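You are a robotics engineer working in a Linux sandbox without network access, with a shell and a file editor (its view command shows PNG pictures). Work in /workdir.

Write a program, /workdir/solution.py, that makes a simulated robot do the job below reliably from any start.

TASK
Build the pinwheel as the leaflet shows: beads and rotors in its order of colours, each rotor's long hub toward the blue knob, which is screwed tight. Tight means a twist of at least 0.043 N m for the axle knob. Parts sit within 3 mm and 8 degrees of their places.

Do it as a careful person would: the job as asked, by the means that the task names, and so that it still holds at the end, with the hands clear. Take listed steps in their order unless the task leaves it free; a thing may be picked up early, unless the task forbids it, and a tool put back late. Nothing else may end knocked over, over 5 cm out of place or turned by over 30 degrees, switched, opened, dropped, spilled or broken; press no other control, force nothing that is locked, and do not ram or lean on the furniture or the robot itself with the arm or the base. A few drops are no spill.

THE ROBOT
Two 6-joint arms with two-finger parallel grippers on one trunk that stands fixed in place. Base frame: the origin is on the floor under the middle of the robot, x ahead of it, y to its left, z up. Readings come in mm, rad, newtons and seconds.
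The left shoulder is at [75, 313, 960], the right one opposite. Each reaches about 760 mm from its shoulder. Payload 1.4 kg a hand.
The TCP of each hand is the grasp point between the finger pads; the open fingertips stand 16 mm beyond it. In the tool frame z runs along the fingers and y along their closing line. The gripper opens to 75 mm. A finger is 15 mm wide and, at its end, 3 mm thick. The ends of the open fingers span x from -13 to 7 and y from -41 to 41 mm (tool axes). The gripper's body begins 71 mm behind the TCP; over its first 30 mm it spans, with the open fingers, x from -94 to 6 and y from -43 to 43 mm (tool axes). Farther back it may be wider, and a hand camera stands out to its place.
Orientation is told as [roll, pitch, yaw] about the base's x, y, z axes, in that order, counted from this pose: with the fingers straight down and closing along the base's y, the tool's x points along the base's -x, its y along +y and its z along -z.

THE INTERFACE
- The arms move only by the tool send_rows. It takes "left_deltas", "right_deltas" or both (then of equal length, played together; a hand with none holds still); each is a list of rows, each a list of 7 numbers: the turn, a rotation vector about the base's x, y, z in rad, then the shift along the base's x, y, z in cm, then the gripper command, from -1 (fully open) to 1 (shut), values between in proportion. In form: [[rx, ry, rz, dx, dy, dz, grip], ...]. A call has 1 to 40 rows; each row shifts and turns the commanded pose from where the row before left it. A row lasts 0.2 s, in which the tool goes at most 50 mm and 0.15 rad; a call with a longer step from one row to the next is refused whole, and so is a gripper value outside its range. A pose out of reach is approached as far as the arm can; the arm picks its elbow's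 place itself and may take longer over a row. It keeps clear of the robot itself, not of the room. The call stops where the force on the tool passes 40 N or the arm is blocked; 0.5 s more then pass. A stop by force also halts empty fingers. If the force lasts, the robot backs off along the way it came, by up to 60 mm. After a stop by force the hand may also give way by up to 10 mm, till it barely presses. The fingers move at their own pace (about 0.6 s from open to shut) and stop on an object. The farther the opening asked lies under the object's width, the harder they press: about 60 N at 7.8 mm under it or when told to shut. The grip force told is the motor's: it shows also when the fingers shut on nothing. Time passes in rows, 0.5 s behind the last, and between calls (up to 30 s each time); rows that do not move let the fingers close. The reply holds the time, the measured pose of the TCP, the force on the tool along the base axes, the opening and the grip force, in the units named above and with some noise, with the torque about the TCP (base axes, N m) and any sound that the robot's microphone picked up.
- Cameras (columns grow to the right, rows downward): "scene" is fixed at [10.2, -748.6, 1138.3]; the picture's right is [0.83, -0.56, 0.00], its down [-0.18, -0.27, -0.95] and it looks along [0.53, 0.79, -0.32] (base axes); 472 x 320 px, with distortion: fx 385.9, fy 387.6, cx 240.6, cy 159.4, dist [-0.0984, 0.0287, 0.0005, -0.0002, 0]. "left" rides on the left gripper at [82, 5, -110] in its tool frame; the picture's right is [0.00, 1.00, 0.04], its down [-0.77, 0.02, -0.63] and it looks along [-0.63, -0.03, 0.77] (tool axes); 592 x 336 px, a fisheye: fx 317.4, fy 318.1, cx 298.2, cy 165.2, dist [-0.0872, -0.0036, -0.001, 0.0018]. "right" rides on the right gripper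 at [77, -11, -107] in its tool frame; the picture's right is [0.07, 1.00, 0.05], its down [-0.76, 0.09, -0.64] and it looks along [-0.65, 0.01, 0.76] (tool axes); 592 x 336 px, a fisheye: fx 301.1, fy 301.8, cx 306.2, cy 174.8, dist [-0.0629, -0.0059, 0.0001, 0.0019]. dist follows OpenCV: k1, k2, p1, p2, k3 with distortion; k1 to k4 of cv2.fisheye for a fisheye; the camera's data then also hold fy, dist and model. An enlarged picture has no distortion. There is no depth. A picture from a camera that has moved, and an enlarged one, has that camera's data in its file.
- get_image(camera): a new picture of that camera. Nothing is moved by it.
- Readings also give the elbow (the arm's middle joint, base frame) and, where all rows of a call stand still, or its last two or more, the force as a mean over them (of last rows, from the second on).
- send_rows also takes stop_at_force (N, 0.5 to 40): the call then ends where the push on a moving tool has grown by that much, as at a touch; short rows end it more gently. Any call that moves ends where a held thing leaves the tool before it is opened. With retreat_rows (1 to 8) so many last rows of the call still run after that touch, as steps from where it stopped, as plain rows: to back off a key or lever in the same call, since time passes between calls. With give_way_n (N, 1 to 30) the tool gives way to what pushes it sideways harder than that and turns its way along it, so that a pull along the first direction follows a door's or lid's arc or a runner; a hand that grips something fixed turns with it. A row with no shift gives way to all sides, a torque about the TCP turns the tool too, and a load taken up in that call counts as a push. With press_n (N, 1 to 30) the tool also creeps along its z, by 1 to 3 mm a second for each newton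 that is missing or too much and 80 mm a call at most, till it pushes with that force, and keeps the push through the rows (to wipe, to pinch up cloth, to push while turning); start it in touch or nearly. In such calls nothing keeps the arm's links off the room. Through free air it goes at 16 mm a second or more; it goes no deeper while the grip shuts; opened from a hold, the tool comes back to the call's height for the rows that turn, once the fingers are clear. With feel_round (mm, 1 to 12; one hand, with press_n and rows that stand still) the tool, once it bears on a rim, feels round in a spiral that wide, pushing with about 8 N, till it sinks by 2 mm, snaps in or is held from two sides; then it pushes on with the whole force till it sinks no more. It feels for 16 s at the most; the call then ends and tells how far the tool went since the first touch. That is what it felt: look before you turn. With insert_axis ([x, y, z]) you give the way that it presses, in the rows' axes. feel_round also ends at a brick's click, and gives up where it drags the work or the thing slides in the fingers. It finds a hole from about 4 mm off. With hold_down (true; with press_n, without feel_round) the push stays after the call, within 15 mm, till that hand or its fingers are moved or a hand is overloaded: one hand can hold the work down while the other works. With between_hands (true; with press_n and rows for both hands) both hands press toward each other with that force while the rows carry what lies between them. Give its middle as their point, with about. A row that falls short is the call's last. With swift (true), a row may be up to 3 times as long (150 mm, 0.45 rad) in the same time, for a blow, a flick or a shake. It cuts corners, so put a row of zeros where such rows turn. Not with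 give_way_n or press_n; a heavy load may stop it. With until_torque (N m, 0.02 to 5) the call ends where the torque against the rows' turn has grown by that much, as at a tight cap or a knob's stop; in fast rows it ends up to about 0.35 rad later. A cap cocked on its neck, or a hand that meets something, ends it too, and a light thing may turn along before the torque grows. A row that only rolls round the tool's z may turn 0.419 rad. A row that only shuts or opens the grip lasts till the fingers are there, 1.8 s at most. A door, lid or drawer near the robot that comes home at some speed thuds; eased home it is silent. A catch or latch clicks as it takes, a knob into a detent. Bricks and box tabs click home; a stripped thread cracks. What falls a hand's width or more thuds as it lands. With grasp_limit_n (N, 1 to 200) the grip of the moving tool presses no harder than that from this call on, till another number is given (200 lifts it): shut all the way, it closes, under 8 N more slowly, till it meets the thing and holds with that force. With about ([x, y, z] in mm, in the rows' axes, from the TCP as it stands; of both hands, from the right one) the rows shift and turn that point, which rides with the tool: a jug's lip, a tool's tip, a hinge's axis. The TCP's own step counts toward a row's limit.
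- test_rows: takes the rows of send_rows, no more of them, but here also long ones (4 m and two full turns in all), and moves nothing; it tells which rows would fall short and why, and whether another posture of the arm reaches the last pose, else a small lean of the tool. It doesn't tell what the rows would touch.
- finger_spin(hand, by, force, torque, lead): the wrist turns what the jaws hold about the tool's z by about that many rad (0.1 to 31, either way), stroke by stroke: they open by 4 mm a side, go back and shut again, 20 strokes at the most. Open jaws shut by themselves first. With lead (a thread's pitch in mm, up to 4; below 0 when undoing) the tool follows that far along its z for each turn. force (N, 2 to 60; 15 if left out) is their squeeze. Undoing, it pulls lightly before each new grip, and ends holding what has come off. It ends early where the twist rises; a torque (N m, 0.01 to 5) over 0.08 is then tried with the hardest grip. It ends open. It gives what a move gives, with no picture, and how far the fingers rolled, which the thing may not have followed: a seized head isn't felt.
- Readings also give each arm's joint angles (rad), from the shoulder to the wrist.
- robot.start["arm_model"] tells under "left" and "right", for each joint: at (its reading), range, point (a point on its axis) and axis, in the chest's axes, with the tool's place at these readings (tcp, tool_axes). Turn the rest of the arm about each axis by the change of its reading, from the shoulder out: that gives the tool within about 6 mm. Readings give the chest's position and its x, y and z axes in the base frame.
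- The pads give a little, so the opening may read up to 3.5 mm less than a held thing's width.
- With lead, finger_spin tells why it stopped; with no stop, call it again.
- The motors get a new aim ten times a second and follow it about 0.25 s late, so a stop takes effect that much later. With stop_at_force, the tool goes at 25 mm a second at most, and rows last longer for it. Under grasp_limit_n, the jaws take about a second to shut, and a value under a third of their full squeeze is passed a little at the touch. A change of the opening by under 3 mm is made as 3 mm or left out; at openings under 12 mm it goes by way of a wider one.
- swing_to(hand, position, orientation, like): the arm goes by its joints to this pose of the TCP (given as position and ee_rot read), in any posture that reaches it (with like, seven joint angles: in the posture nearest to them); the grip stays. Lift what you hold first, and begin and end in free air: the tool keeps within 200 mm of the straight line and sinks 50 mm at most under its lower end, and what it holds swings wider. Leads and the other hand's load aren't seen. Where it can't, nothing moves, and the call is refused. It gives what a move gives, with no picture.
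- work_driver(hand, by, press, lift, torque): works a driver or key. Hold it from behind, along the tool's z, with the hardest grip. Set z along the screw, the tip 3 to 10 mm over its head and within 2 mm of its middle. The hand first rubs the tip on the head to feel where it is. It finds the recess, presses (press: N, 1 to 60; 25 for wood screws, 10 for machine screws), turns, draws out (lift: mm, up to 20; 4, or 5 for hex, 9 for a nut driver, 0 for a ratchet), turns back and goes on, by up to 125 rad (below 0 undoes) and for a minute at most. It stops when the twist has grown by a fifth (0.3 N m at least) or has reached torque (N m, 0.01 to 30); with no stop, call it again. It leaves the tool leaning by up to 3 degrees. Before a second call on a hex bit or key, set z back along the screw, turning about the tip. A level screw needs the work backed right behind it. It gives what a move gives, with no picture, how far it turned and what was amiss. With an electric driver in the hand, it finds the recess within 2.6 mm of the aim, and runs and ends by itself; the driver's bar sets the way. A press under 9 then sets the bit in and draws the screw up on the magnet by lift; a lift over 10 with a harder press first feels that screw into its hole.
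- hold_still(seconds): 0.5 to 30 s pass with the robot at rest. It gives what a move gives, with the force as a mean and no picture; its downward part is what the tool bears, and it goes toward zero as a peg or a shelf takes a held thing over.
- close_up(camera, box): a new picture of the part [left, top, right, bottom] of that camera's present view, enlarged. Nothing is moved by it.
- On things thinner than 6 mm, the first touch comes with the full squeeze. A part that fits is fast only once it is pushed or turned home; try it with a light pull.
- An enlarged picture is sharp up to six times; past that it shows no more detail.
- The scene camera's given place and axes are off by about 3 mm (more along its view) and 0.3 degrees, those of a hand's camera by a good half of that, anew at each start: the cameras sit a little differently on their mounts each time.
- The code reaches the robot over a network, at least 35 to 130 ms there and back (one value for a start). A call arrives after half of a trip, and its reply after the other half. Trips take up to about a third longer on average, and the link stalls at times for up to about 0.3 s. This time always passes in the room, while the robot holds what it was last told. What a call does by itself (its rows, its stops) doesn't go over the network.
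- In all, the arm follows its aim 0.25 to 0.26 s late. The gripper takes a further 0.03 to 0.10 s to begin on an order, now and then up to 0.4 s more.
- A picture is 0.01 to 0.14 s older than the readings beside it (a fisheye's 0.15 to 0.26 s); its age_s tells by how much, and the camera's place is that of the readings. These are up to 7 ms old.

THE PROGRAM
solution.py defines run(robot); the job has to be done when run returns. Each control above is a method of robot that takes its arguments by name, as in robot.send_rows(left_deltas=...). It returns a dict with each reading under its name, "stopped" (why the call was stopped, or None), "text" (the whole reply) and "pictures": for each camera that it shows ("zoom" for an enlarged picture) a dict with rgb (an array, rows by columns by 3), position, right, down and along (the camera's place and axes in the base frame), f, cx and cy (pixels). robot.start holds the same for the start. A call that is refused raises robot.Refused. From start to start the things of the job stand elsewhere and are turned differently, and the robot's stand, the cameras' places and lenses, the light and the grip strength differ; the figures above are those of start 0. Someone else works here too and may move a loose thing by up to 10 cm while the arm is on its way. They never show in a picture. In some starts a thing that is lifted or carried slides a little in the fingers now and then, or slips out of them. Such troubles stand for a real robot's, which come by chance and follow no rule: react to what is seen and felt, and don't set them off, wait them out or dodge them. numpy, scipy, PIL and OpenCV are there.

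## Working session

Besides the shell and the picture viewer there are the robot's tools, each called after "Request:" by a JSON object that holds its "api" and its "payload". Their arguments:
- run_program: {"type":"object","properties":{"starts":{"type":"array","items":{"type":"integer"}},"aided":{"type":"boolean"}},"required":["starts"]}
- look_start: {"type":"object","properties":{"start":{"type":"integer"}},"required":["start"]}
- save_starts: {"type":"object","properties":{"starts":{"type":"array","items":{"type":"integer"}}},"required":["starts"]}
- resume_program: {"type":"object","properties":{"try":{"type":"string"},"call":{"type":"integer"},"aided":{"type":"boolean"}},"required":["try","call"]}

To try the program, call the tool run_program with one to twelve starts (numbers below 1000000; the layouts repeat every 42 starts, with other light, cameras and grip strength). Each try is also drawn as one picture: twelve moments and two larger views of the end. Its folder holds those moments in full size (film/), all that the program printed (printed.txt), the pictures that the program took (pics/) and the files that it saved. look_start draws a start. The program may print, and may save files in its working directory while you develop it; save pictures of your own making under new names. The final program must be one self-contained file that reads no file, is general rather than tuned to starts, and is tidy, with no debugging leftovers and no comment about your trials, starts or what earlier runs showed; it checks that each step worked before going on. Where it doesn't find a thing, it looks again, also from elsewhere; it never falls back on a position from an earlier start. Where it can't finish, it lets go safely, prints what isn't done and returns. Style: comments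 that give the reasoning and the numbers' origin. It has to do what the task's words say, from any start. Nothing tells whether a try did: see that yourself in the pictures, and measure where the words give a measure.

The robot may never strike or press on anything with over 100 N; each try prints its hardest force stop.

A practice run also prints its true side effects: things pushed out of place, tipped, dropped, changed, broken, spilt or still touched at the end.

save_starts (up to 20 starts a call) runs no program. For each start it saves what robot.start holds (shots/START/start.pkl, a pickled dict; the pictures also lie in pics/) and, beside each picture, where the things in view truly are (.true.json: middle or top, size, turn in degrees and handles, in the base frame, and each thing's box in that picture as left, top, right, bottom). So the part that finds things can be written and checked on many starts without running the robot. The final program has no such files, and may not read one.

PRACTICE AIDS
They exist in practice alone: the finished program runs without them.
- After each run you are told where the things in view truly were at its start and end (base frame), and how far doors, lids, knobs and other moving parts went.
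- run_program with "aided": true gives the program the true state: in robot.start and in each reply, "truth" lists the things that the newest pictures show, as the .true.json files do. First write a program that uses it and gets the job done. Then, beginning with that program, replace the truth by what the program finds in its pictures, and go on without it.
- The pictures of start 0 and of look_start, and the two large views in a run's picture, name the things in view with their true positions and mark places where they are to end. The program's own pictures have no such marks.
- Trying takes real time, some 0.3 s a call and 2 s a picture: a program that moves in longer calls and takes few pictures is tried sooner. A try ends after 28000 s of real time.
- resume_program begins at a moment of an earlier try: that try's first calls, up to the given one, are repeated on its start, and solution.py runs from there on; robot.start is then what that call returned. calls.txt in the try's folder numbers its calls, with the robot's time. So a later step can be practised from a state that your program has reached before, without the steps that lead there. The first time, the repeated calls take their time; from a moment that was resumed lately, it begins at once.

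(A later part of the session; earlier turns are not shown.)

```bash
cd /workdir; wc -l src/*.py; cat src/d_things.py
```

```text
   174 src/a_geom.py
   114 src/b_view.py
   126 src/c_fit.py
   407 src/d_things.py
   277 src/e_arm.py
   177 src/f_room.py
   158 src/g_calibrate.py
   154 src/h_handle.py
   367 src/i_join.py
   144 src/j_survey.py
   126 src/k_build.py
  2224 total


# ---------------------------------------------------------------- the things
# Sizes are measured from close-ups, for a kit of scale 1; the kit's real scale comes out of the
# calibration. Each part's origin is the middle of the face that goes on first, with z
# pointing into the part, so every part is fitted by a move along its own -z.

# How a colour differs from its likely surroundings, in the terms of colour_axes.
CUES = {"green": (0, -1, 0.2), "orange": (0, 1, 0.5), "white": (1, -0.6, -0.6), "yellow": (0, 0, 1),
        "blue": (0, -0.3, -1), "brown": (-1, 1, 0), None: (0, 0, 0)}
# The last two of those axes for each plastic at its palest. Glare makes orange as good as yellow.
TINTS = {"green": (-0.35, 0.4), "orange": (0.2, 0.5), "yellow": (0.2, 0.5), "white": (0, 0.08), "blue": (0, -0.4)}

# How far the tool may lean in a grip at the table: one way the fingers' heels come down to it,
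# the other way the camera.
LEANS = np.array([-32, -26, -20, -14, -7, 0, 10, 20, 28, 35, 41, 46, 49]) * DEG


def lathe(pose, profile, eye, cue=ANY, n=20):
    """The edges of a convex turned body. profile lists (radius, height) from the rim of the
    bore in the bottom round to that in the top; a radius of 0 means no bore."""
    e = pose.inv()(eye)
    r, z = np.transpose(profile)
    out, up = unit(np.c_[np.diff(z), -np.diff(r)]).T
    turn = (np.arange(n)[:, None] + ALONG) * 2 * np.pi / n
    spokes = direction(turn)
    facing = out[:, None] * (spokes[:, 2] @ e - r[:-1, None]) + (up * (e[2] - z[:-1]))[:, None] > 0
    edges = []
    for i in np.flatnonzero(r):
        ring = pose(spokes * r[i] + z[i] * Z)
        if i in (0, len(r) - 1):
            edges.append((ring, facing[-1], DARKER) if i else (ring, facing[0], -DARKER))
        else:
            edges.append((ring, 1 * facing[i] + facing[i - 1], np.outer(1.0 * facing[i] - facing[i - 1], cue)))
    for i in np.flatnonzero(np.diff(z) > 2):
        graze = (r[i] - up[i] * (e[2] - z[i]) / out[i]) / (np.hypot(e[0], e[1]) + 1e-9)
        for side in (1, -1):
            spoke = direction(heading(e) + side * np.arccos(np.clip(graze, -1, 1)))
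            edges.append(line(pose(spoke * r[i] + z[i] * Z), pose(spoke * r[i + 1] + z[i + 1] * Z),
                              int(2.2 * np.sqrt(z[i + 1] - z[i])), abs(graze) < 1, side * np.array(cue)))
    return edges


def cuboid(pose, half, height, rounding, eye, cue=ANY, across=5, up=5):
    """The edges of an upright square prism, half as wide as given."""
    h, low, high = half - rounding, rounding, height - rounding
    edges = []
    for k in range(4):
        side = pose @ Pose(rot(Z, k * np.pi / 2))
        e = side.inv()(eye)
        for a, b, n, next_face in (((h, h, high), (h, -h, high), across, Z), ((h, -h, low), (h, h, low), across, -Z),
                                   ((h, h, low), (h, h, high), up, Y)):
            facing, beyond = (e - a) @ X > 0, (e - a) @ next_face > 0
            way = 1.0 * facing - beyond
            out = rounding * unit(way * np.cross(np.subtract(b, a), e - a) if way else X + next_face)
            edges.append(line(side(a + out), side(b + out), n, 1 * facing + beyond, way * np.array(cue)))
    return edges


def ring(radius, height, n=24, turn=0.0):
    return direction(turn + np.arange(n) * 2 * np.pi / n) * radius + height * Z


def border(half_x, half_y, height, off, nx, ny):
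    """Points just inside a rectangle's sides, and their partners just outside."""
    x, y = (np.linspace(off - half, half - off, n) for half, n in ((half_x, nx), (half_y, ny)))
    on = np.vstack([np.outer(x, X) + half_y * Y, np.outer(y, Y) + half_x * X])
    out = np.repeat([Y, X], [nx, ny], 0) * off
    return [np.vstack([p, -p]) + height * Z for p in (on - out, on + out)]


class Thing:
    scale = 1.0     # of the whole kit
    sides = 36      # as good as round
    squeeze = 30    # N
    stroke = 0, 0   # how far the hand must be able to turn it in its place, back and on
    colour = None
    turns, spans = (0.0,), (None,)  # the turns about the upright and the sizes in which it is looked for
    raised = 3.0    # how far over the table it is looked for: parts lie on it or in a tray
    swell = 0.0     # by what share blur and shine may change its width in a picture
    roughness = 1.2     # by how many pixels its edges may miss the outline in a close-up
    # How far it may be off its believed pose, in its own axes: where it lies, and in the fingers.
    lying_spread, held_spread = (2.5, 2.5, 0.7, 0.005, 0.005, 0), (3, 3, 3, 0.03, 0.03, 0)
    sights = -0.1, 0.6  # from where its fitting is best watched: sines of the angle over the host's mouth

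    def __init__(self, pose, colour=None):
        self.pose = pose
        self.colour = colour or self.colour
        self.cue = np.array(CUES[self.colour], float)

    def __str__(self):
        return f"{self.colour or 'wooden'} {type(self).__name__.lower()}"

    width = property(lambda self: 2 * self.radius * self.scale)

    def spins(self):
        """The turns about its z after which it fits its place as before."""
        return Pose(rot(Z, np.arange(self.sides) * 2 * np.pi / self.sides))

    def alike(self, pose):
        """The poses that mean the same as this one where it lies."""
        return pose @ self.spins()

    def resting(self):
        """Its pose when it lies ready on the origin."""
        return Pose()

    def lies(self):
        """The poses in which it may be found there, the likeliest first."""
        return [self.resting()]

    def plugged(self):
        """A copy of the part that looks as it does on its host."""
        return copy.copy(self)

    def points(self, pose=None):
        return (pose or self.pose)(np.vstack(self.bodies()) * self.scale)

    def focus(self):
        """What a close-up of it has to take in."""
        return self.pose(self.bodies()[0] * self.scale)

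    def solids(self, pose=None):
        return [hull((pose or self.pose)(body * self.scale)) for body in self.bodies()]

    def fit(self, views, spread, wobble=0.0, pivot=Pose()):
        """The fit of its outline, from its believed pose; the spread is about the pivot, in its own
        frame. Each view may be off sideways by wobble. The new pose, and how far the outline lies
        off it in each view, are kept in the fit."""
        def pose(x):
            return self.pose @ pivot.nudged(x) @ pivot.inv()

        def shift(x, view):
            return view.pose.R[:, :2] @ x[7 + 2 * views.index(view):][:2]

        def outline(x, view):
            return self.edges(pose(x).shifted(shift(x, view)) @ Pose(np.diag(1 + x[6] * (X + Y))), view.pose.p)

        fit = Fit(outline, [*spread, self.swell] + [wobble] * 2 * len(views), views, self.roughness)
        fit.pose, fit.shifts = pose(fit.x), [shift(fit.x, view) for view in views]
        return fit

    def is_seen(self, fit, views):
        """The thing itself gives shares of 0.6 to 1, and anything else hardly 0.5."""
        return fit.share > 0.55 and min(fit.shares) > 0.45

    def grips(self):
        """Poses of the tool in its frame, and what speaks against each. The fingers come from its
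        top, leaning about their closing line, and end grip_height over its bottom."""
        x = 5 * np.sin(LEANS)
        height = self.grip_height + (6 - abs(x)) * abs(np.sin(LEANS))
        grips = Pose(rot(Y, np.pi - LEANS), np.outer(height, Z)) @ Pose(p=-np.outer(x, X) - 16 * Z)
        return grips, LEANS ** 2


class Turned(Thing):
    swell = 0.012

    def __init_subclass__(cls):
        cls.radius, cls.height = np.max(cls.profile, 0)

    def edges(self, pose, eye):
        """A white side in the shade may be darker than what is behind it."""
        return lathe(pose, np.array(self.profile) * self.scale, eye, ANY if self.colour == "white" else self.cue)

    def plugged(self):
        """Its bore is filled, and other colours are behind it."""
        part = super().plugged()
        part.profile, part.cue = ((0, 0), *self.profile[1:-1], (0, self.height)), ANY
        return part

    def is_seen(self, fit, views):
        """Parts of one shape differ in their colour only. Top or side may glare, but not both."""
        tints = []
        for view in views:
            facing = heading(fit.pose.inv()(view.pose.p)) + np.linspace(-0.9, 0.9, 24)
            for spots in ring(0.75 * self.radius, self.height), 0.85 * self.radius * direction(facing) + 0.7 * self.height * Z:
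                tints.append(np.median(colour_axes(view.sample(view.project(fit.pose(spots * self.scale)))), 0)[1:])
        tint = max(tints, key=norm)
        return super().is_seen(fit, views) and min(TINTS.values(), key=lambda t: norm(t - tint)) == TINTS[self.colour]

    def bodies(self):
        return [drum(self.radius, 0, self.height)]

    def marks(self):
        return [(ring(0.7 * self.radius, 0.75 * self.height), ring(self.radius + 5, 0.75 * self.height), self.cue)]


class Bead(Turned):
    profile = (8.78, 0), (12.55, 0), (16.4, 6.15), (16.4, 22.8), (12.55, 28.95), (8.78, 28.95)
    grip_height = 7.0


class Spacer(Turned):
    colour = "yellow"
    profile = (3.28, 0), (6.9, 0), (7.7, 0.8), (7.7, 8.05), (6.9, 8.85), (3.28, 8.85)
    grip_height, sights = 1.2, (-0.6, -0.05)

    def marks(self):
        """Yellower, but not redder as orange is."""
        return [(inner, outer, (0, -0.7, 1)) for inner, outer, _ in super().marks()]


class Knob(Turned):
    colour, stroke, roughness = "blue", (-30 * DEG, 60 * DEG), 3     # it is ribbed
    profile = (2.5, 0), (11.6, 0), (12.9, 1.5), (12.55, 12.4), (11.55, 13.4), (0, 13.4)
    grip_height, sights = 2.5, (-0.52, -0.12)


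class Rotor(Turned):
    profile = (3.28, 0), (8.9, 0), (9.65, 0.75), (9.65, 24.4), (8.9, 25.15), (3.28, 25.15)
    grip_height = 13.5      # just over the blades' roots
    sights = -0.75, -0.33   # from the side, the blades hide the hub's end
    span, spans = 67.0, (38.0, 52.5, 67.0)      # radius over the blades; the largest until it is measured
    turns = np.arange(0, 60, 5) * DEG
    lying_spread = 2.5, 2.5, 1, 0.04, 0.04, 0   # a blade may lie on a rim

    def edges(self, pose, eye):
        """The near end of the hub. Blades of the same colour lie behind it and hide the rest."""
        k = self.scale
        if dot(eye - pose.p, pose.z) > 0:
            pose = pose @ Pose(rot(X, np.pi), self.height * k * Z)
        return lathe(pose, np.array(self.profile) * k, eye)[:3 if self.profile[0][0] else 2]

    def bodies(self):
        return [drum(self.radius, 0, self.height), drum(self.span, 0, 13)]

    def marks(self):
        """Each of the six blades against the gap at its side and the ground beyond its tip."""
        inner = [ring(r * self.span * self.scale, 7, 6) for r in (0.5, 0.8, 0.88)]
        outer = [ring(r * self.span * self.scale, 7, 6, turn * DEG) for r, turn in ((0.8, 30), (1.15, 0), (1.08, 0))]
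        return [(np.vstack(inner), np.vstack(outer), self.cue)]


class Stick(Thing):
    sides, squeeze = 4, 60
    radius, height, swell = 5.75, 183.25, 0.02
    # Its rounded edges show its roll only to 3 degrees; the pads and the hole set it better than that.
    lying_spread, held_spread = (2, 2, 2.5, 0.015, 0.02, 0), (3, 3, 3, 0.03, 0.03, 0)
    standing_spread, sights = (1, 1, 0.7, 0.012, 0.012, 0), (0.25, 0.8)
    turns = np.arange(0, 180, 2.5) * DEG

    def marks(self):
        return [(*border(self.height * self.scale / 2, self.radius, 16, 3.5, 14, 4), (1, -1, 0))]

    def alike(self, pose):
        """With its x side up, and either end as its bottom."""
        pose = (pose @ self.spins())[(pose @ self.spins()).x[:, 2].argmax()]
        return pose @ Pose(rot(X, [0, np.pi]), [0 * Z, self.height * self.scale * Z])

    def resting(self):
        return Pose(rot(Y, -np.pi / 2), np.array([self.height / 2, 0, self.radius]) * self.scale)

    def mouth(self, pose=None):
        return (pose or self.pose) @ Pose(p=self.height * self.scale * Z)

    def edges(self, pose, eye):
        return cuboid(pose, self.radius * self.scale, self.height * self.scale, 0.7, eye, across=3, up=30)

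    def bodies(self):
        return [corners((-self.radius, -self.radius, 0), (self.radius, self.radius, self.height))]

    def grips(self):
        """Across its x side, with the camera toward either end; the fingers stop short of its far side."""
        lean, end, height = (a.ravel() for a in np.meshgrid(LEANS, (0, np.pi), (55, 85, 115, 150)))
        across = Pose(rot(Y, np.pi / 2) @ rot(Z, end), np.outer(height, Z) + np.outer(6 * abs(np.sin(lean)) - 5.3, X))
        return across @ Pose(rot(Y, np.pi - lean)) @ Pose(p=-16 * Z), lean ** 2 + abs(height - 85) / 100


class Block(Thing):
    """The axle block; its axle runs along x."""
    sides, squeeze, colour = 1, 60, "brown"
    radius, height = 12.57, 28.95
    axle_height, axle_end, grip_height = 18.6, 115.5, 7.0
    lying_spread, held_spread = (2.5, 2.5, 0.7, 0.005, 0.015, 0.02), (3, 3, 3, 0.03, 0.03, 0.02)
    standing_spread = 2.5, 2, 0.7, 0.01, 0.015, 0.015
    bare = shaft = 102.9    # how much of the axle no part covers yet, and its whole length
    thread = (0, -9), (2.35, -9), (2.35, -1.2), (1.3, 0), (0, 0)
    turns = np.arange(0, 360, 3) * DEG

    def marks(self):
        """Even where its top glares, the cube is more purple than the tray's wood, and the steel is bluer."""
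        axle = np.repeat(np.outer(np.linspace(20, 110, 10), X), 2, 0) + 20 * Z
        return [(ring(7, 24), ring(22, 24), (-0.3, 1, -1)), (axle, axle + np.outer([7, -7] * 10, Y), (0, -0.5, -1))]

    def resting(self):
        """Off its fork it tips over the cube's edge until the axle's end is down."""
        edge = Pose(p=self.radius * self.scale * X)
        return edge @ Pose(rot(Y, 8.7 * DEG)) @ edge.inv()

    def lies(self):
        return [Pose(), self.resting()]

    def focus(self):
        return self.points()

    def mouth(self, pose=None):
        return (pose or self.pose) @ Pose(rot(Y, np.pi / 2), np.array([self.axle_end, 0, self.axle_height]) * self.scale)

    def edges(self, pose, eye):
        k, tip = self.scale, self.mouth(pose)
        shaft = np.array([(0, -self.bare), (2.85, -self.bare), (2.85, -10.5), (0, -10.5)])
        return (cuboid(pose, self.radius * k, self.height * k, 0.3, eye, self.cue)
                + lathe(tip, np.array(self.thread) * k, eye, n=10)[2:] + lathe(tip, shaft * k, eye)[2:])

    def is_seen(self, fit, views):
        """By cube and thread alone: the polished shaft mirrors the tray, and may not show against it."""
        ends = Block(fit.pose)
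        ends.bare = 11
        return super().is_seen(ends.fit(views, np.zeros(6), 0.7), views)

    def bodies(self):
        return [corners((-self.radius, -self.radius, 0), (self.radius, self.radius, self.height)),
                corners((0, -2.9, self.axle_height - 2.9), (self.axle_end, 2.9, self.axle_height + 2.9))]

    def grips(self):
        """By the two sides that run along the axle."""
        grips, costs = super().grips()
        twice = np.tile(np.arange(len(costs)), 2)
        return Pose(rot(Z, np.repeat([0, np.pi], len(costs)))) @ grips[twice], costs[twice]


class Foot(Thing):
    """Its origin is the mouth of its hole."""
    sides, colour = 4, "brown"
    radius, height, wood, hole = 53.0, 30.85, 24.7, 6.55
    standing_spread = 2, 2, 0.3, 0.002, 0.002, 0.02
    turns = np.arange(0, 90, 10) * DEG

    def resting(self):
        return Pose(p=self.height * self.scale * Z)

    def marks(self):
        """Redder and darker, but not yellower, than what is round it."""
        return [(*border(self.radius, self.radius, 20, 20, 6, 6), (-0.2, 1, -0.5))]

    def mouth(self, pose=None):
        return pose or self.pose

    def edges(self, pose, eye):
        w, h, a = np.array([self.radius, self.wood, self.hole]) * self.scale
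        edges = []
        for k in range(4):
            side = pose @ Pose(rot(Z, k * np.pi / 2))
            e = side.inv()(eye)
            edges += [line(side([w, -w, 0]), side([w, w, 0]), 12, True, ANY if e[0] > w else (-0.3, 1, 0)),
                      line(side([w, w, -h]), side([w, w, 0]), 3, e[0] > w or e[1] > w),
                      line(side([w, -w, -h]), side([w, w, -h]), 4, e[0] > w + 30, (0, 1, 0)),
                      line(side([a, -a, 0]), side([a, a, 0]), 2, e[0] > 0, DARKER)]
        return edges

    def bodies(self):
        return [corners((-self.radius, -self.radius, -self.height), (self.radius, self.radius, 0))]


class Tray(Thing):
    """Its origin is on the table. It isn't part of the kit, and has its own size."""
    scale, raised, swell = 1.0, 0.0, 0.03
    height, floor, wall = 15.0, 5.0, 6.5
    span, spans = 140.0, range(116, 170, 8)     # half its width
    lying_spread, turns = (4, 4, 1, 0, 0, 0.025), np.arange(-45, 45, 3) * DEG

    def marks(self):
        return [(*border(self.span, self.span, self.height, 10, 10, 10), (0, 0.5, 1))]

    def edges(self, pose, eye):
        """Fits settle 1.5 mm inside the rim's outer face."""
        return cuboid(pose, self.span - 1.5, self.height, 0.5, eye, (0, 0.5, 1), across=20, up=1)

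    def holds(self, points):
        return np.abs(self.pose.inv()(points)[..., :2]).max(-1) < self.span

    def bodies(self):
        rim = corners((self.span - self.wall, -self.span, 0), (self.span, self.span, self.height))
        return [rim @ rot(Z, k * np.pi / 2) for k in range(4)]


class StickTray(Tray):
    def bodies(self):
        """It also has a fork for the axle and two rests for the stick."""
        rests = (-0.15, -0.2, 10, 20), (0.48, -0.7, 15, 12), (-0.46, -0.7, 15, 12)
        return super().bodies() + [corners((-4, -half, 0), (4, half, top)) + self.span * (x * X + y * Y) for x, y, half, top in rests]


class Leaflet(Thing):
    """Its origin is on the table, under the middle of its lower edge. It leans back along x."""
    scale, raised, colour = 1.0, 0.0, "white"
    lying_spread, turns = (5, 5, 1.5, 0.003, 0.005, 0.04), np.arange(-40, 41, 2) * DEG
    sheet = Pose(rot(Z, -np.pi / 2) @ rot(X, 60 * DEG), 5 * Z)  # x to the reader's right, y up the page
    beads = (50, 211), (50, 227), (50, 243)     # in step 3, from the bottom up
    rotors = (-11, 174), (90, 174), (191, 174)  # the parts lists of steps 6, 7 and 8

    def on_sheet(self, places, pose=Pose()):
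        return (pose @ self.sheet)(np.c_[places, np.zeros(len(places))])

    def marks(self):
        """Drawings of the foot and the knob, against the blank paper beside them."""
        spots = {21: ((40, 20), (64, 85)), 38: ((-60, -80), (-60, -90)), 70: ((138, 117), (164, 186)), 85: ((-11, -45), (-11, 12)),
                 107: ((-58, -80), (-38, -15), (43, 20), (63, 85))}
        return [(*(self.on_sheet([(x, y) for x in xs]) for xs in zip(*pairs)), DARKER) for y, pairs in spots.items()]

    def edges(self, pose, eye):
        ends = self.on_sheet([(-210.4, 0), (210.4, 0), (210.4, 300.4), (-210.4, 300.4)], pose)
        return [line(a, b, 30) for a, b in zip(ends, np.roll(ends, -1, 0))]

    def bodies(self):
        return [np.vstack([corners((0, -211, 0), (194, 211, 5)), corners((148, -211, 265), (155, 211, 266))])]
```

```bash
cd /workdir; cat src/h_handle.py src/k_build.py; cat tools/dry.py; cat tools/dryall.sh; ps aux | grep dry | head
```

```text
# ---------------------------------------------------------------- picking and putting

HOVER = 45      # height from which a thing is looked at last and taken; over all that lies round it
MARGIN = 5.5    # between each open finger and the thing
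DETOUR = 2.5    # as much strain as it is worth to put a thing down and take it anew


def strain(room, arm, thing, grips, places):
    """For each grip and each column of places, how hard it is for the arm to hold the thing at all
    of that column: near the end of a joint's range, stretched out or close to something.
    Infinite where it can't."""
    shut, opened = (room.gauge(arm, [thing], thing.width + 2 * margin) for margin in (0, MARGIN))
    q = arm.joints(places[:, None] @ grips[:, None])
    leeway = arm.leeway(q).min(0)
    cost = np.where(leeway > 0.03, 0.02 / leeway ** 2 + 3 * np.clip(1.1 - q[..., 2].min(0), 0, 1), np.inf)
    for at in q:
        fine = np.isfinite(cost)
        if fine.any():
            gap = opened(at[fine])
            # The balls stand up to 4 mm proud of the real hand, and places are known to 2 mm. So a
            # slight overlap is a last resort, as long as the fingers don't close into it.
            bearable = (gap > -6) & (shut(at[fine]) > np.minimum(gap, 0) - 1)
            cost[fine] += np.where(bearable, 4 / np.maximum(gap, 1) + 3 * np.maximum(1 - gap, 0), np.inf)
    return cost


def along(poses, way, distances):
    """A row of the poses for each distance."""
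    return poses[None].shifted(np.reshape(distances, (-1, 1, 1)) * way)


class Choice:
    """Per arm and grip, the easiest column of the places: its strain and its first pose."""

    def __init__(self, room, thing, places):
        self.grips, dislike = thing.grips()
        cost = np.array([strain(room, arm, thing, self.grips, places) for arm in room.arms])
        self.cost, self.poses = cost.min(2) + dislike / 2, places[0, cost.argmin(2)]

    @classmethod
    def lying(cls, room, thing, pose, drawback=0.0):
        choice = cls(room, thing, along(thing.alike(pose), Z, [0, HOVER]))
        choice.cost += drawback
        return choice

    def to(self, other):
        return (self.cost + other.cost).min()


def free_spots(room, thing):
    """Poses all over the table in which the thing could lie, each the roomiest for 60 mm round,
    and what speaks against each."""
    n = 6000
    places = np.c_[RANDOM.uniform(215, 560, n), RANDOM.uniform(-450, 450, n), np.zeros(n)]
    places[:, 2] = room.floor(places)
    poses = Pose(rot(Z, RANDOM.uniform(-np.pi, np.pi, n)), places) @ thing.resting()
    # The table's edge isn't known, but there is table all over between the things on it.
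    table = Solids([hull(np.vstack([t.points() * [1, 1, 0] + z * Z for t in room.all((Tray, Foot)) for z in (0, 2000)]))])
    poses = poses[table.distance(poses(thing.pose.inv()(thing.focus()))).max(1) < -10]
    others = Solids([s for t in room.things if t is not thing for s in t.solids()])
    points = outline_points(thing, poses)
    points[..., 2] = room.table + 8     # a level at which rims and rests are met
    gap, spots = others.distance(points).min(1), []
    while gap.max() > 6:
        i = gap.argmax()
        spots.append((poses[i], max(25 - gap[i], 0) / 10))
        gap[norm(poses.p - poses.p[i]) < 60] = 0
    return spots


def look_at(room, arm, thing, wider=1):
    """Corrects the thing's pose by a close-up from where the camera is, if that shows it."""
    views = [room.picture(arm, thing.focus(), [thing], 18 * wider)]
    fit = thing.fit(views, np.multiply(thing.lying_spread, [wider, wider, 1, 1, 1, wider]))
    if thing.is_seen(fit, views):
        thing.pose = fit.pose
        return True
    return False


def seize(room, arm, thing, grip, way):
    """Closes the fingers on the thing, coming from that way."""
    tool = thing.pose @ grip
    if norm(arm.pose.p - tool.p - way) > 15:
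        room.go(arm, arm.joints(tool.shifted(way)))
    arm.grip(thing.width + 2 * MARGIN)
    arm.slide(tool.shifted(25 * unit(way)))
    arm.settle(tool.shifted(25 * unit(way)), 16 * Z, 1.5)
    arm.slide(tool, 0.2, False)
    for _ in range(2):
        if norm(arm.pose(16 * Z) - tool(16 * Z)) > 1.2:
            arm.nudge(16 * Z, tool(16 * Z), free=False)
    arm.grip(0, grasp_limit_n=thing.squeeze)
    if not -4.5 < arm.width - thing.width < 1.5:    # the pads give by up to 3.5 mm
        arm.grip(max(arm.width, thing.width) + 2 * MARGIN)
        arm.slide(tool.shifted(way), free=False)
        raise Lost(f"the fingers missed the {thing}")
    arm.held, arm.grasp = thing, arm.pose.inv() @ thing.pose
    arm.grasp = arm.grasp.shifted(-Y * (arm.grasp @ grip).p[1])     # the jaws have centred it


def pick(room, thing, here, there):
    """Takes the thing in the way that suits both choices best. Gives the arm, and the pose there."""
    best = np.unravel_index((here.cost + there.cost).argmin(), here.cost.shape)
    arm, grip, thing.pose = room.arms[best[0]], here.grips[best[1]], here.poses[best]
    room.make_way(arm)
    arm.opening = 60
    hover = (thing.pose @ grip).shifted(HOVER * Z)
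    hidden = Solids(room.solids([thing])).hide((hover @ arm.mount).p, thing.focus()).mean() > 0.3
    for from_above, wider in (hidden, 1), (True, 2.5):
        if not (from_above and room.look_from(arm, thing.focus(), Z, 0.25, 170, [thing])):
            room.go(arm, arm.joints(hover))
        if look_at(room, arm, thing, wider):
            break
    else:
        raise Lost(f"the {thing} isn't where it was")
    # The pads are wide enough to take a thing a little off their middle, which helps next to a rim.
    grips = along(grip, np.cross(grip.y, thing.pose.R[2]), [0, -2.5, 2.5])[:, 0]
    gaps = room.gauge(arm, [thing], thing.width + 2 * MARGIN)(arm.joints(thing.pose @ grips))
    grip = grips[np.minimum(gaps, 6).argmax()]
    seize(room, arm, thing, grip, HOVER * Z)
    arm.slide((thing.pose @ grip).shifted(HOVER * Z), free=False)
    return arm, there.poses[best]


def let_go(arm, thing, way):
    arm.held = None
    arm.grip(thing.width + 2 * MARGIN)
    arm.slide(arm.pose.shifted(way), 0.4, False)


def put(room, arm, pose):
    thing, tool = arm.held, pose @ arm.grasp.inv()
    room.go(arm, arm.joints(tool.shifted(HOVER * Z)))
    arm.slide(tool, 0.2, False)
    let_go(arm, thing, HOVER * Z)
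    thing.pose = pose


def fetch(room, thing, there):
    """Gives the arm that holds the thing in a grip with which it can take it there. Where no grip
    suits both ends well, the thing is first moved to a spot from which one does."""
    here = Choice.lying(room, thing, thing.pose)
    if here.to(there) > here.cost.min() + there.cost.min() + DETOUR:
        spots = [Choice.lying(room, thing, *spot) for spot in free_spots(room, thing)]
        spot = min(spots, key=lambda s: here.to(s) + s.to(there), default=here)
        if spot.to(there) + here.to(spot) - here.cost.min() < here.to(there) - 0.5:
            put(room, *pick(room, thing, here, spot))
            here = spot
    if not np.isfinite(here.to(there)):
        raise NoWay(f"no grip suits the {thing}")
    return pick(room, thing, here, there)[0]


# ---------------------------------------------------------------- the job

# How deep each part goes, at scale 1, as measured on the built pinwheel.
STICK_DEPTH, BLOCK_DEPTH, KNOB_DEPTH = 23.7, 18.0, 9.4
DROOP = 3.2 * DEG   # of the laden axle, from the play of stick and block


def places_on(host, thing, spins, depth):
    """The poses that the hand must be able to give a part: before the mouth, and well on."""
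    mouth, shares = host.mouth(), np.linspace(0, 1, 4)
    places = along(mouth @ spins, mouth.z, [25, *-shares * min(depth, 80 if mouth.z[2] > 0.9 else 45)])
    return places @ Pose(rot(Z, -np.r_[0, np.linspace(*thing.stroke, 4)][:, None]))


def choice_at(room, host, thing, spins, depth):
    """An arm suits the worse the fewer places the other one has to watch from."""
    there = Choice(room, thing, places_on(host, thing, spins, depth))
    for cost, arm in zip(there.cost, room.arms):
        cost += 150 / (1 + len(sightlines(room, room.other(arm), host.mouth(), thing.sights, [thing, host])[0]))
    return there


def axle_spin(room, block, stick):
    """The block fits the square stick in four ways. This is the one that suits the arms best."""
    lying, costs = block.pose, []
    for k in range(4):
        trips = [(Choice.lying(room, block, lying), choice_at(room, stick, block, stick.spins()[[k]], BLOCK_DEPTH))]
        block.pose = stick.mouth().shifted(-BLOCK_DEPTH * Z) @ stick.spins()[k] @ Pose(rot(Y, DROOP))
        for part in room.all((Spacer, Rotor, Knob)):
            depth = KNOB_DEPTH if isinstance(part, Knob) else Block.shaft
            trips.append((Choice.lying(room, part, part.pose), choice_at(room, block, part, part.spins(), depth)))
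        block.pose = lying
        costs.append(sum(min(a.to(b), a.cost.min() + b.cost.min() + DETOUR, 100) for a, b in trips))
    return stick.spins()[[np.argmin(costs)]]


def set_down(room, arm):
    """Puts what the arm holds on a free spot, as it lies there by itself."""
    thing, other, best = arm.held, room.other(arm), (np.inf, None)
    room.go_to_first(other, [other.rest])
    for spot, drawback in free_spots(room, thing):
        poses = thing.alike(spot)
        cost = drawback + strain(room, arm, thing, arm.grasp.inv()[None], along(poses, Z, [0, HOVER]))[0]
        best = min(best, (cost.min(), poses[cost.argmin()]), key=lambda pair: pair[0])
    if not np.isfinite(best[0]):
        raise NoWay(f"no place to put the {thing} down")
    put(room, arm, best[1])


def join(room, thing, host, depth):
    spins = axle_spin(room, thing, host) if isinstance(thing, Block) else thing.spins()
    arm = fetch(room, thing, choice_at(room, host, thing, spins, depth))
    cost = strain(room, arm, thing, arm.grasp.inv()[None], places_on(host, thing, spins, depth))
    if not np.isfinite(cost.min()):
        raise NoWay(f"the {thing} can't be fitted in the grip that it is in")
    kind = Screwing if isinstance(thing, Knob) else Threading if isinstance(thing, Turned) else Seating
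    if not kind(room, arm, host, spins[cost.argmin()]).complete(depth):
        raise Trouble(f"the {thing} isn't home")


def mount(room, thing, host, depth):
    """Fetches a part and joins it to its host, starting afresh when something goes amiss."""
    for _ in range(8):
        try:
            return join(room, thing, host, depth * Thing.scale)
        except Trouble as trouble:
            holder = room.holder()
            if not holder and not isinstance(trouble, (Lost, NoWay)):
                raise
            print(f"{trouble}; starting that step afresh")
            if isinstance(trouble, NoWay):
                thing.stroke = np.multiply(thing.stroke, 0.85)  # shorter strokes need less room
            if holder:
                set_down(room, holder)
                follow_foot(room)
            else:
                find_again(room, thing)
    raise Trouble(f"the {thing} couldn't be fitted")


def steps(room):
    """Each part in the leaflet's order, with its host and its depth."""
    bead_colours, rotor_colours = read_leaflet(room)
    foot, stick, block, knob = (room.all(kind)[0] for kind in (Foot, Stick, Block, Knob))
    beads = sorted(room.all(Bead), key=lambda bead: bead_colours.index(bead.colour))
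    rotors = sorted(room.all(Rotor), key=lambda rotor: rotor_colours.index(rotor.colour))
    first, last = room.all(Spacer)
    yield stick, foot, STICK_DEPTH
    for i, bead in enumerate(beads):
        yield bead, stick, Stick.height - STICK_DEPTH - i * Bead.height
    yield block, stick, BLOCK_DEPTH
    depth = Block.shaft
    for thing in first, *rotors, last:
        yield thing, block, depth
        depth -= thing.height
    yield knob, block, KNOB_DEPTH


def build(room):
    try:
        calibrate(room)
    except Trouble as trouble:  # someone may have moved the foot meanwhile
        print(f"{trouble}; calibrating afresh")
        calibrate(room)
    survey(room)
    for thing, host, depth in steps(room):
        mount(room, thing, host, depth)
        room.built.append(thing)


def run(robot):
    room = Room(robot)
    try:
        build(room)
        print("The pinwheel is built and its knob is tight.")
    except Exception as trouble:    # whatever it is, the hands still have to come clear
        fitted = ", ".join(str(thing) for thing in room.built[1:]) or "nothing"
        print(f"The pinwheel isn't finished: {trouble}. Fitted so far: {fitted}; all other parts are still to be fitted.")
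    try:
        if room.holder():
            set_down(room, room.holder())
        room.rest()
    except (Trouble, robot.Refused) as trouble:
        print(f"The hands couldn't be taken clear: {trouble}.")
"""kinematic dry run of the planners"""
exec(open('/workdir/tools/lib.py').read())
import traceback
def layout(n, seed=0):
    T=[]
    for c in ('scene','left','right'):
        j=json.load(open(f'/workdir/shots/{n}/pics/000_{c}.true.json'))
        for t in (j if isinstance(j,list) else j['things']):
            if not any(t['name']==o['name'] and norm(np.subtract(t['centre'],o['centre']))<8 for o in T): T.append(t)
    for f in glob.glob(f'/workdir/runs/0[34]*_start{n}/log.pkl'):
        L=pickle.load(open(f,'rb'))
        for v in L.get('views',[]):
            for t in v.get('truth') or []:
                if sum(t['name']==o['name'] for o in T)<{'large bead':3,'pinwheel rotor':3,'axle spacer':2}.get(t['name'],1) and not any(t['name']==o['name'] and norm(np.subtract(t['centre'],o['centre']))<8 for o in T): T.append(t)
    room=Room(Fake(n)); Thing.scale=1.0
    f=[t for t in T if t['name']=='pinwheel foot'][0]
    foot=Foot(Pose(rot(Z,f['yaw']*DEG),[*f['centre'][:2],f['foot_top_z'][1]])); room.table=foot.pose.p[2]-Foot.height
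    room.built=[foot]; room.things=[foot]+truth_things(room,foot,T)
    if not room.all(Leaflet):
        a,b=room.all(Tray); d=unit((a.pose.p-b.pose.p)*np.sign(a.pose.p[1]-b.pose.p[1])); R=rot(Z,heading(d)-np.pi/2)
        room.things.append(Leaflet(Pose(R,[*foot.pose.p[:2],room.table])@Pose(p=(175,20,0))))
    for b,c in zip(room.all(Bead),('green','white','orange')): b.colour=c
    if seed:
        r=np.random.default_rng(seed*100+n); mid=Pose(p=foot.pose.p*[1,1,0])
        to=np.array([r.uniform(380,600),r.uniform(-165,95),0])
        M=Pose(rot(Z,r.uniform(-6,6)*DEG),mid.p+0.6*(to-mid.p))@mid.inv()
        for t in room.things: t.pose=M@t.pose
        foot.pose=foot.pose@Pose(rot(Z,r.uniform(0,np.pi/2)))
        for a in room.arms: a.set_errors(r.normal(size=17)*Calibration.ARM*0.8)
    return room
LOG=[]
def _send(self,aims,**o):
    self.read=self.aim=np.clip(aims[-1],LOW,HIGH); self.bias=0*self.bias
    self.width=self.opening if self.opening>0 else NEXT[0].width-1
    self.moment=-0.2*self.pose.z*(self.opening==0)
    if self.held: self.held.pose=self.pose@self.grasp
    if 'until_torque' in o: return 'torque'
Arm.send=_send; LAG*=0; PLAY*=0
Seating.push=lambda s,depth,most: s.arm.slide(s.tool(depth)) or True
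NEXT=[None]; _pick=pick
def pick(room,thing,a,b):
    NEXT[0]=thing; r=_pick(room,thing,a,b); LOG.append('%s%.1f'%(r[0].side[0],a.to(b))); return r
class FV:
    screens=[]
    def amended(s,*a): return s
def _picture(self,around=None,margin=6):
    v=FV(); v.screens=[]; v.pose=self.pose@self.mount; return v
Arm.picture=_picture
class FF: pass
def _fit(self,views,spread,wobble=0.0,**k):
    f=FF(); f.pose=self.pose; f.share=1; f.shares=[1]*len(views); f.shifts=[np.zeros(3)]*len(views); f.x=np.zeros(9); f.spread=np.zeros(9); f.views=views; return f
Thing.fit=_fit; Turned.is_seen=Thing.is_seen
def _engage(self):
    self.measure(); self.run_up(3); a=self.arc(); LOG.append('arc %d %d'%(a[0]/DEG,a[1]/DEG)); return 0.0
Screwing.engage=_engage
def steps_of(room):
    foot, stick, block, knob = (room.all(kind)[0] for kind in (Foot, Stick, Block, Knob))
    beads=room.all(Bead); rotors=sorted(room.all(Rotor),key=lambda r:-r.span); first,last=room.all(Spacer)
    steps = [(stick, foot, STICK_DEPTH)]+[(bead, stick, Stick.height - STICK_DEPTH - i * Bead.height) for i, bead in enumerate(beads)]+[(block, stick, BLOCK_DEPTH)]
    depth = Block.shaft
    for thing in first, *rotors, last:
        steps += [(thing, block, depth)]; depth -= thing.height
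    return steps + [(knob, block, KNOB_DEPTH)]
_r=Room.route
def _route(self,arm,goal,margin):
    try: return _r(self,arm,goal,margin)
    except NoWay:
        w=[f.name for f in traceback.extract_stack()][-5:-1]
        if 'go_to_first' in w: LOG.append('x')
        else: print('NOWAY',w,arm.side,(arm.q/DEG).round(),(goal/DEG).round(),self.gauge(arm)(np.array([arm.q,goal])).round(),'other',(self.other(arm).q/DEG).round())
        raise
Room.route=_route
def find_again(room,thing): LOG.append('AGAIN')
def feet_in_sight(*a): return []
def dry(n,seed=0,verbose=False):
    RANDOM.bit_generator.state=np.random.default_rng(seed).bit_generator.state; room=layout(n,seed); LOG.clear(); t0=time.time()
    try:
        room.unknown=[room.layer(35)]
        for a in room.arms: a.rest[0]=a.outward * np.clip((room.elbow_room(a) - 420) / 330, 0, 0.3); a.read=a.aim=a.rest.copy()
        for thing,host,depth in steps_of(room):
            LOG.append('|'+str(thing).split()[1][:3])
            mount(room,thing,host,depth); room.built.append(thing)
            if isinstance(thing,Block): thing.pose=thing.pose.nudged(RANDOM.normal([0,0,0,0,3*DEG,0],[1.5,1.5,1,0,0.5*DEG,1*DEG]))
        room.rest(); r='ok'
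    except Trouble as e:
        r='FAIL %s'%e
        if verbose: traceback.print_exc()
    print(n,seed,room.things[0].pose.p[:2].round(),r,'%ds'%(time.time()-t0),' '.join(LOG),flush=True); return room
if __name__=='__main__' and len(sys.argv)>1 and sys.argv[0].endswith('dry.py'):
    for a in sys.argv[1:]: dry(*map(int,a.split(':')))
export OMP_NUM_THREADS=1 OPENBLAS_NUM_THREADS=1
cd /workdir; s=$1
python tools/dry.py $(for i in 0 1 2 3 4 5 6 7 8 9; do echo $i:$s; done) > /tmp/a.txt 2>&1 & python tools/dry.py $(for i in 10 11 12 13 14 15 16 17 18 19; do echo $i:$s; done) > /tmp/b.txt 2>&1; wait; cat /tmp/a.txt /tmp/b.txt > /tmp/dry$s.txt
agent    13112  0.0  0.1   5260  4260 ?        S    11:46   0:00 bash tools/dryall.sh 4
agent    13169  0.0  0.0   4320  2692 ?        S    11:46   0:00 grep dry
```

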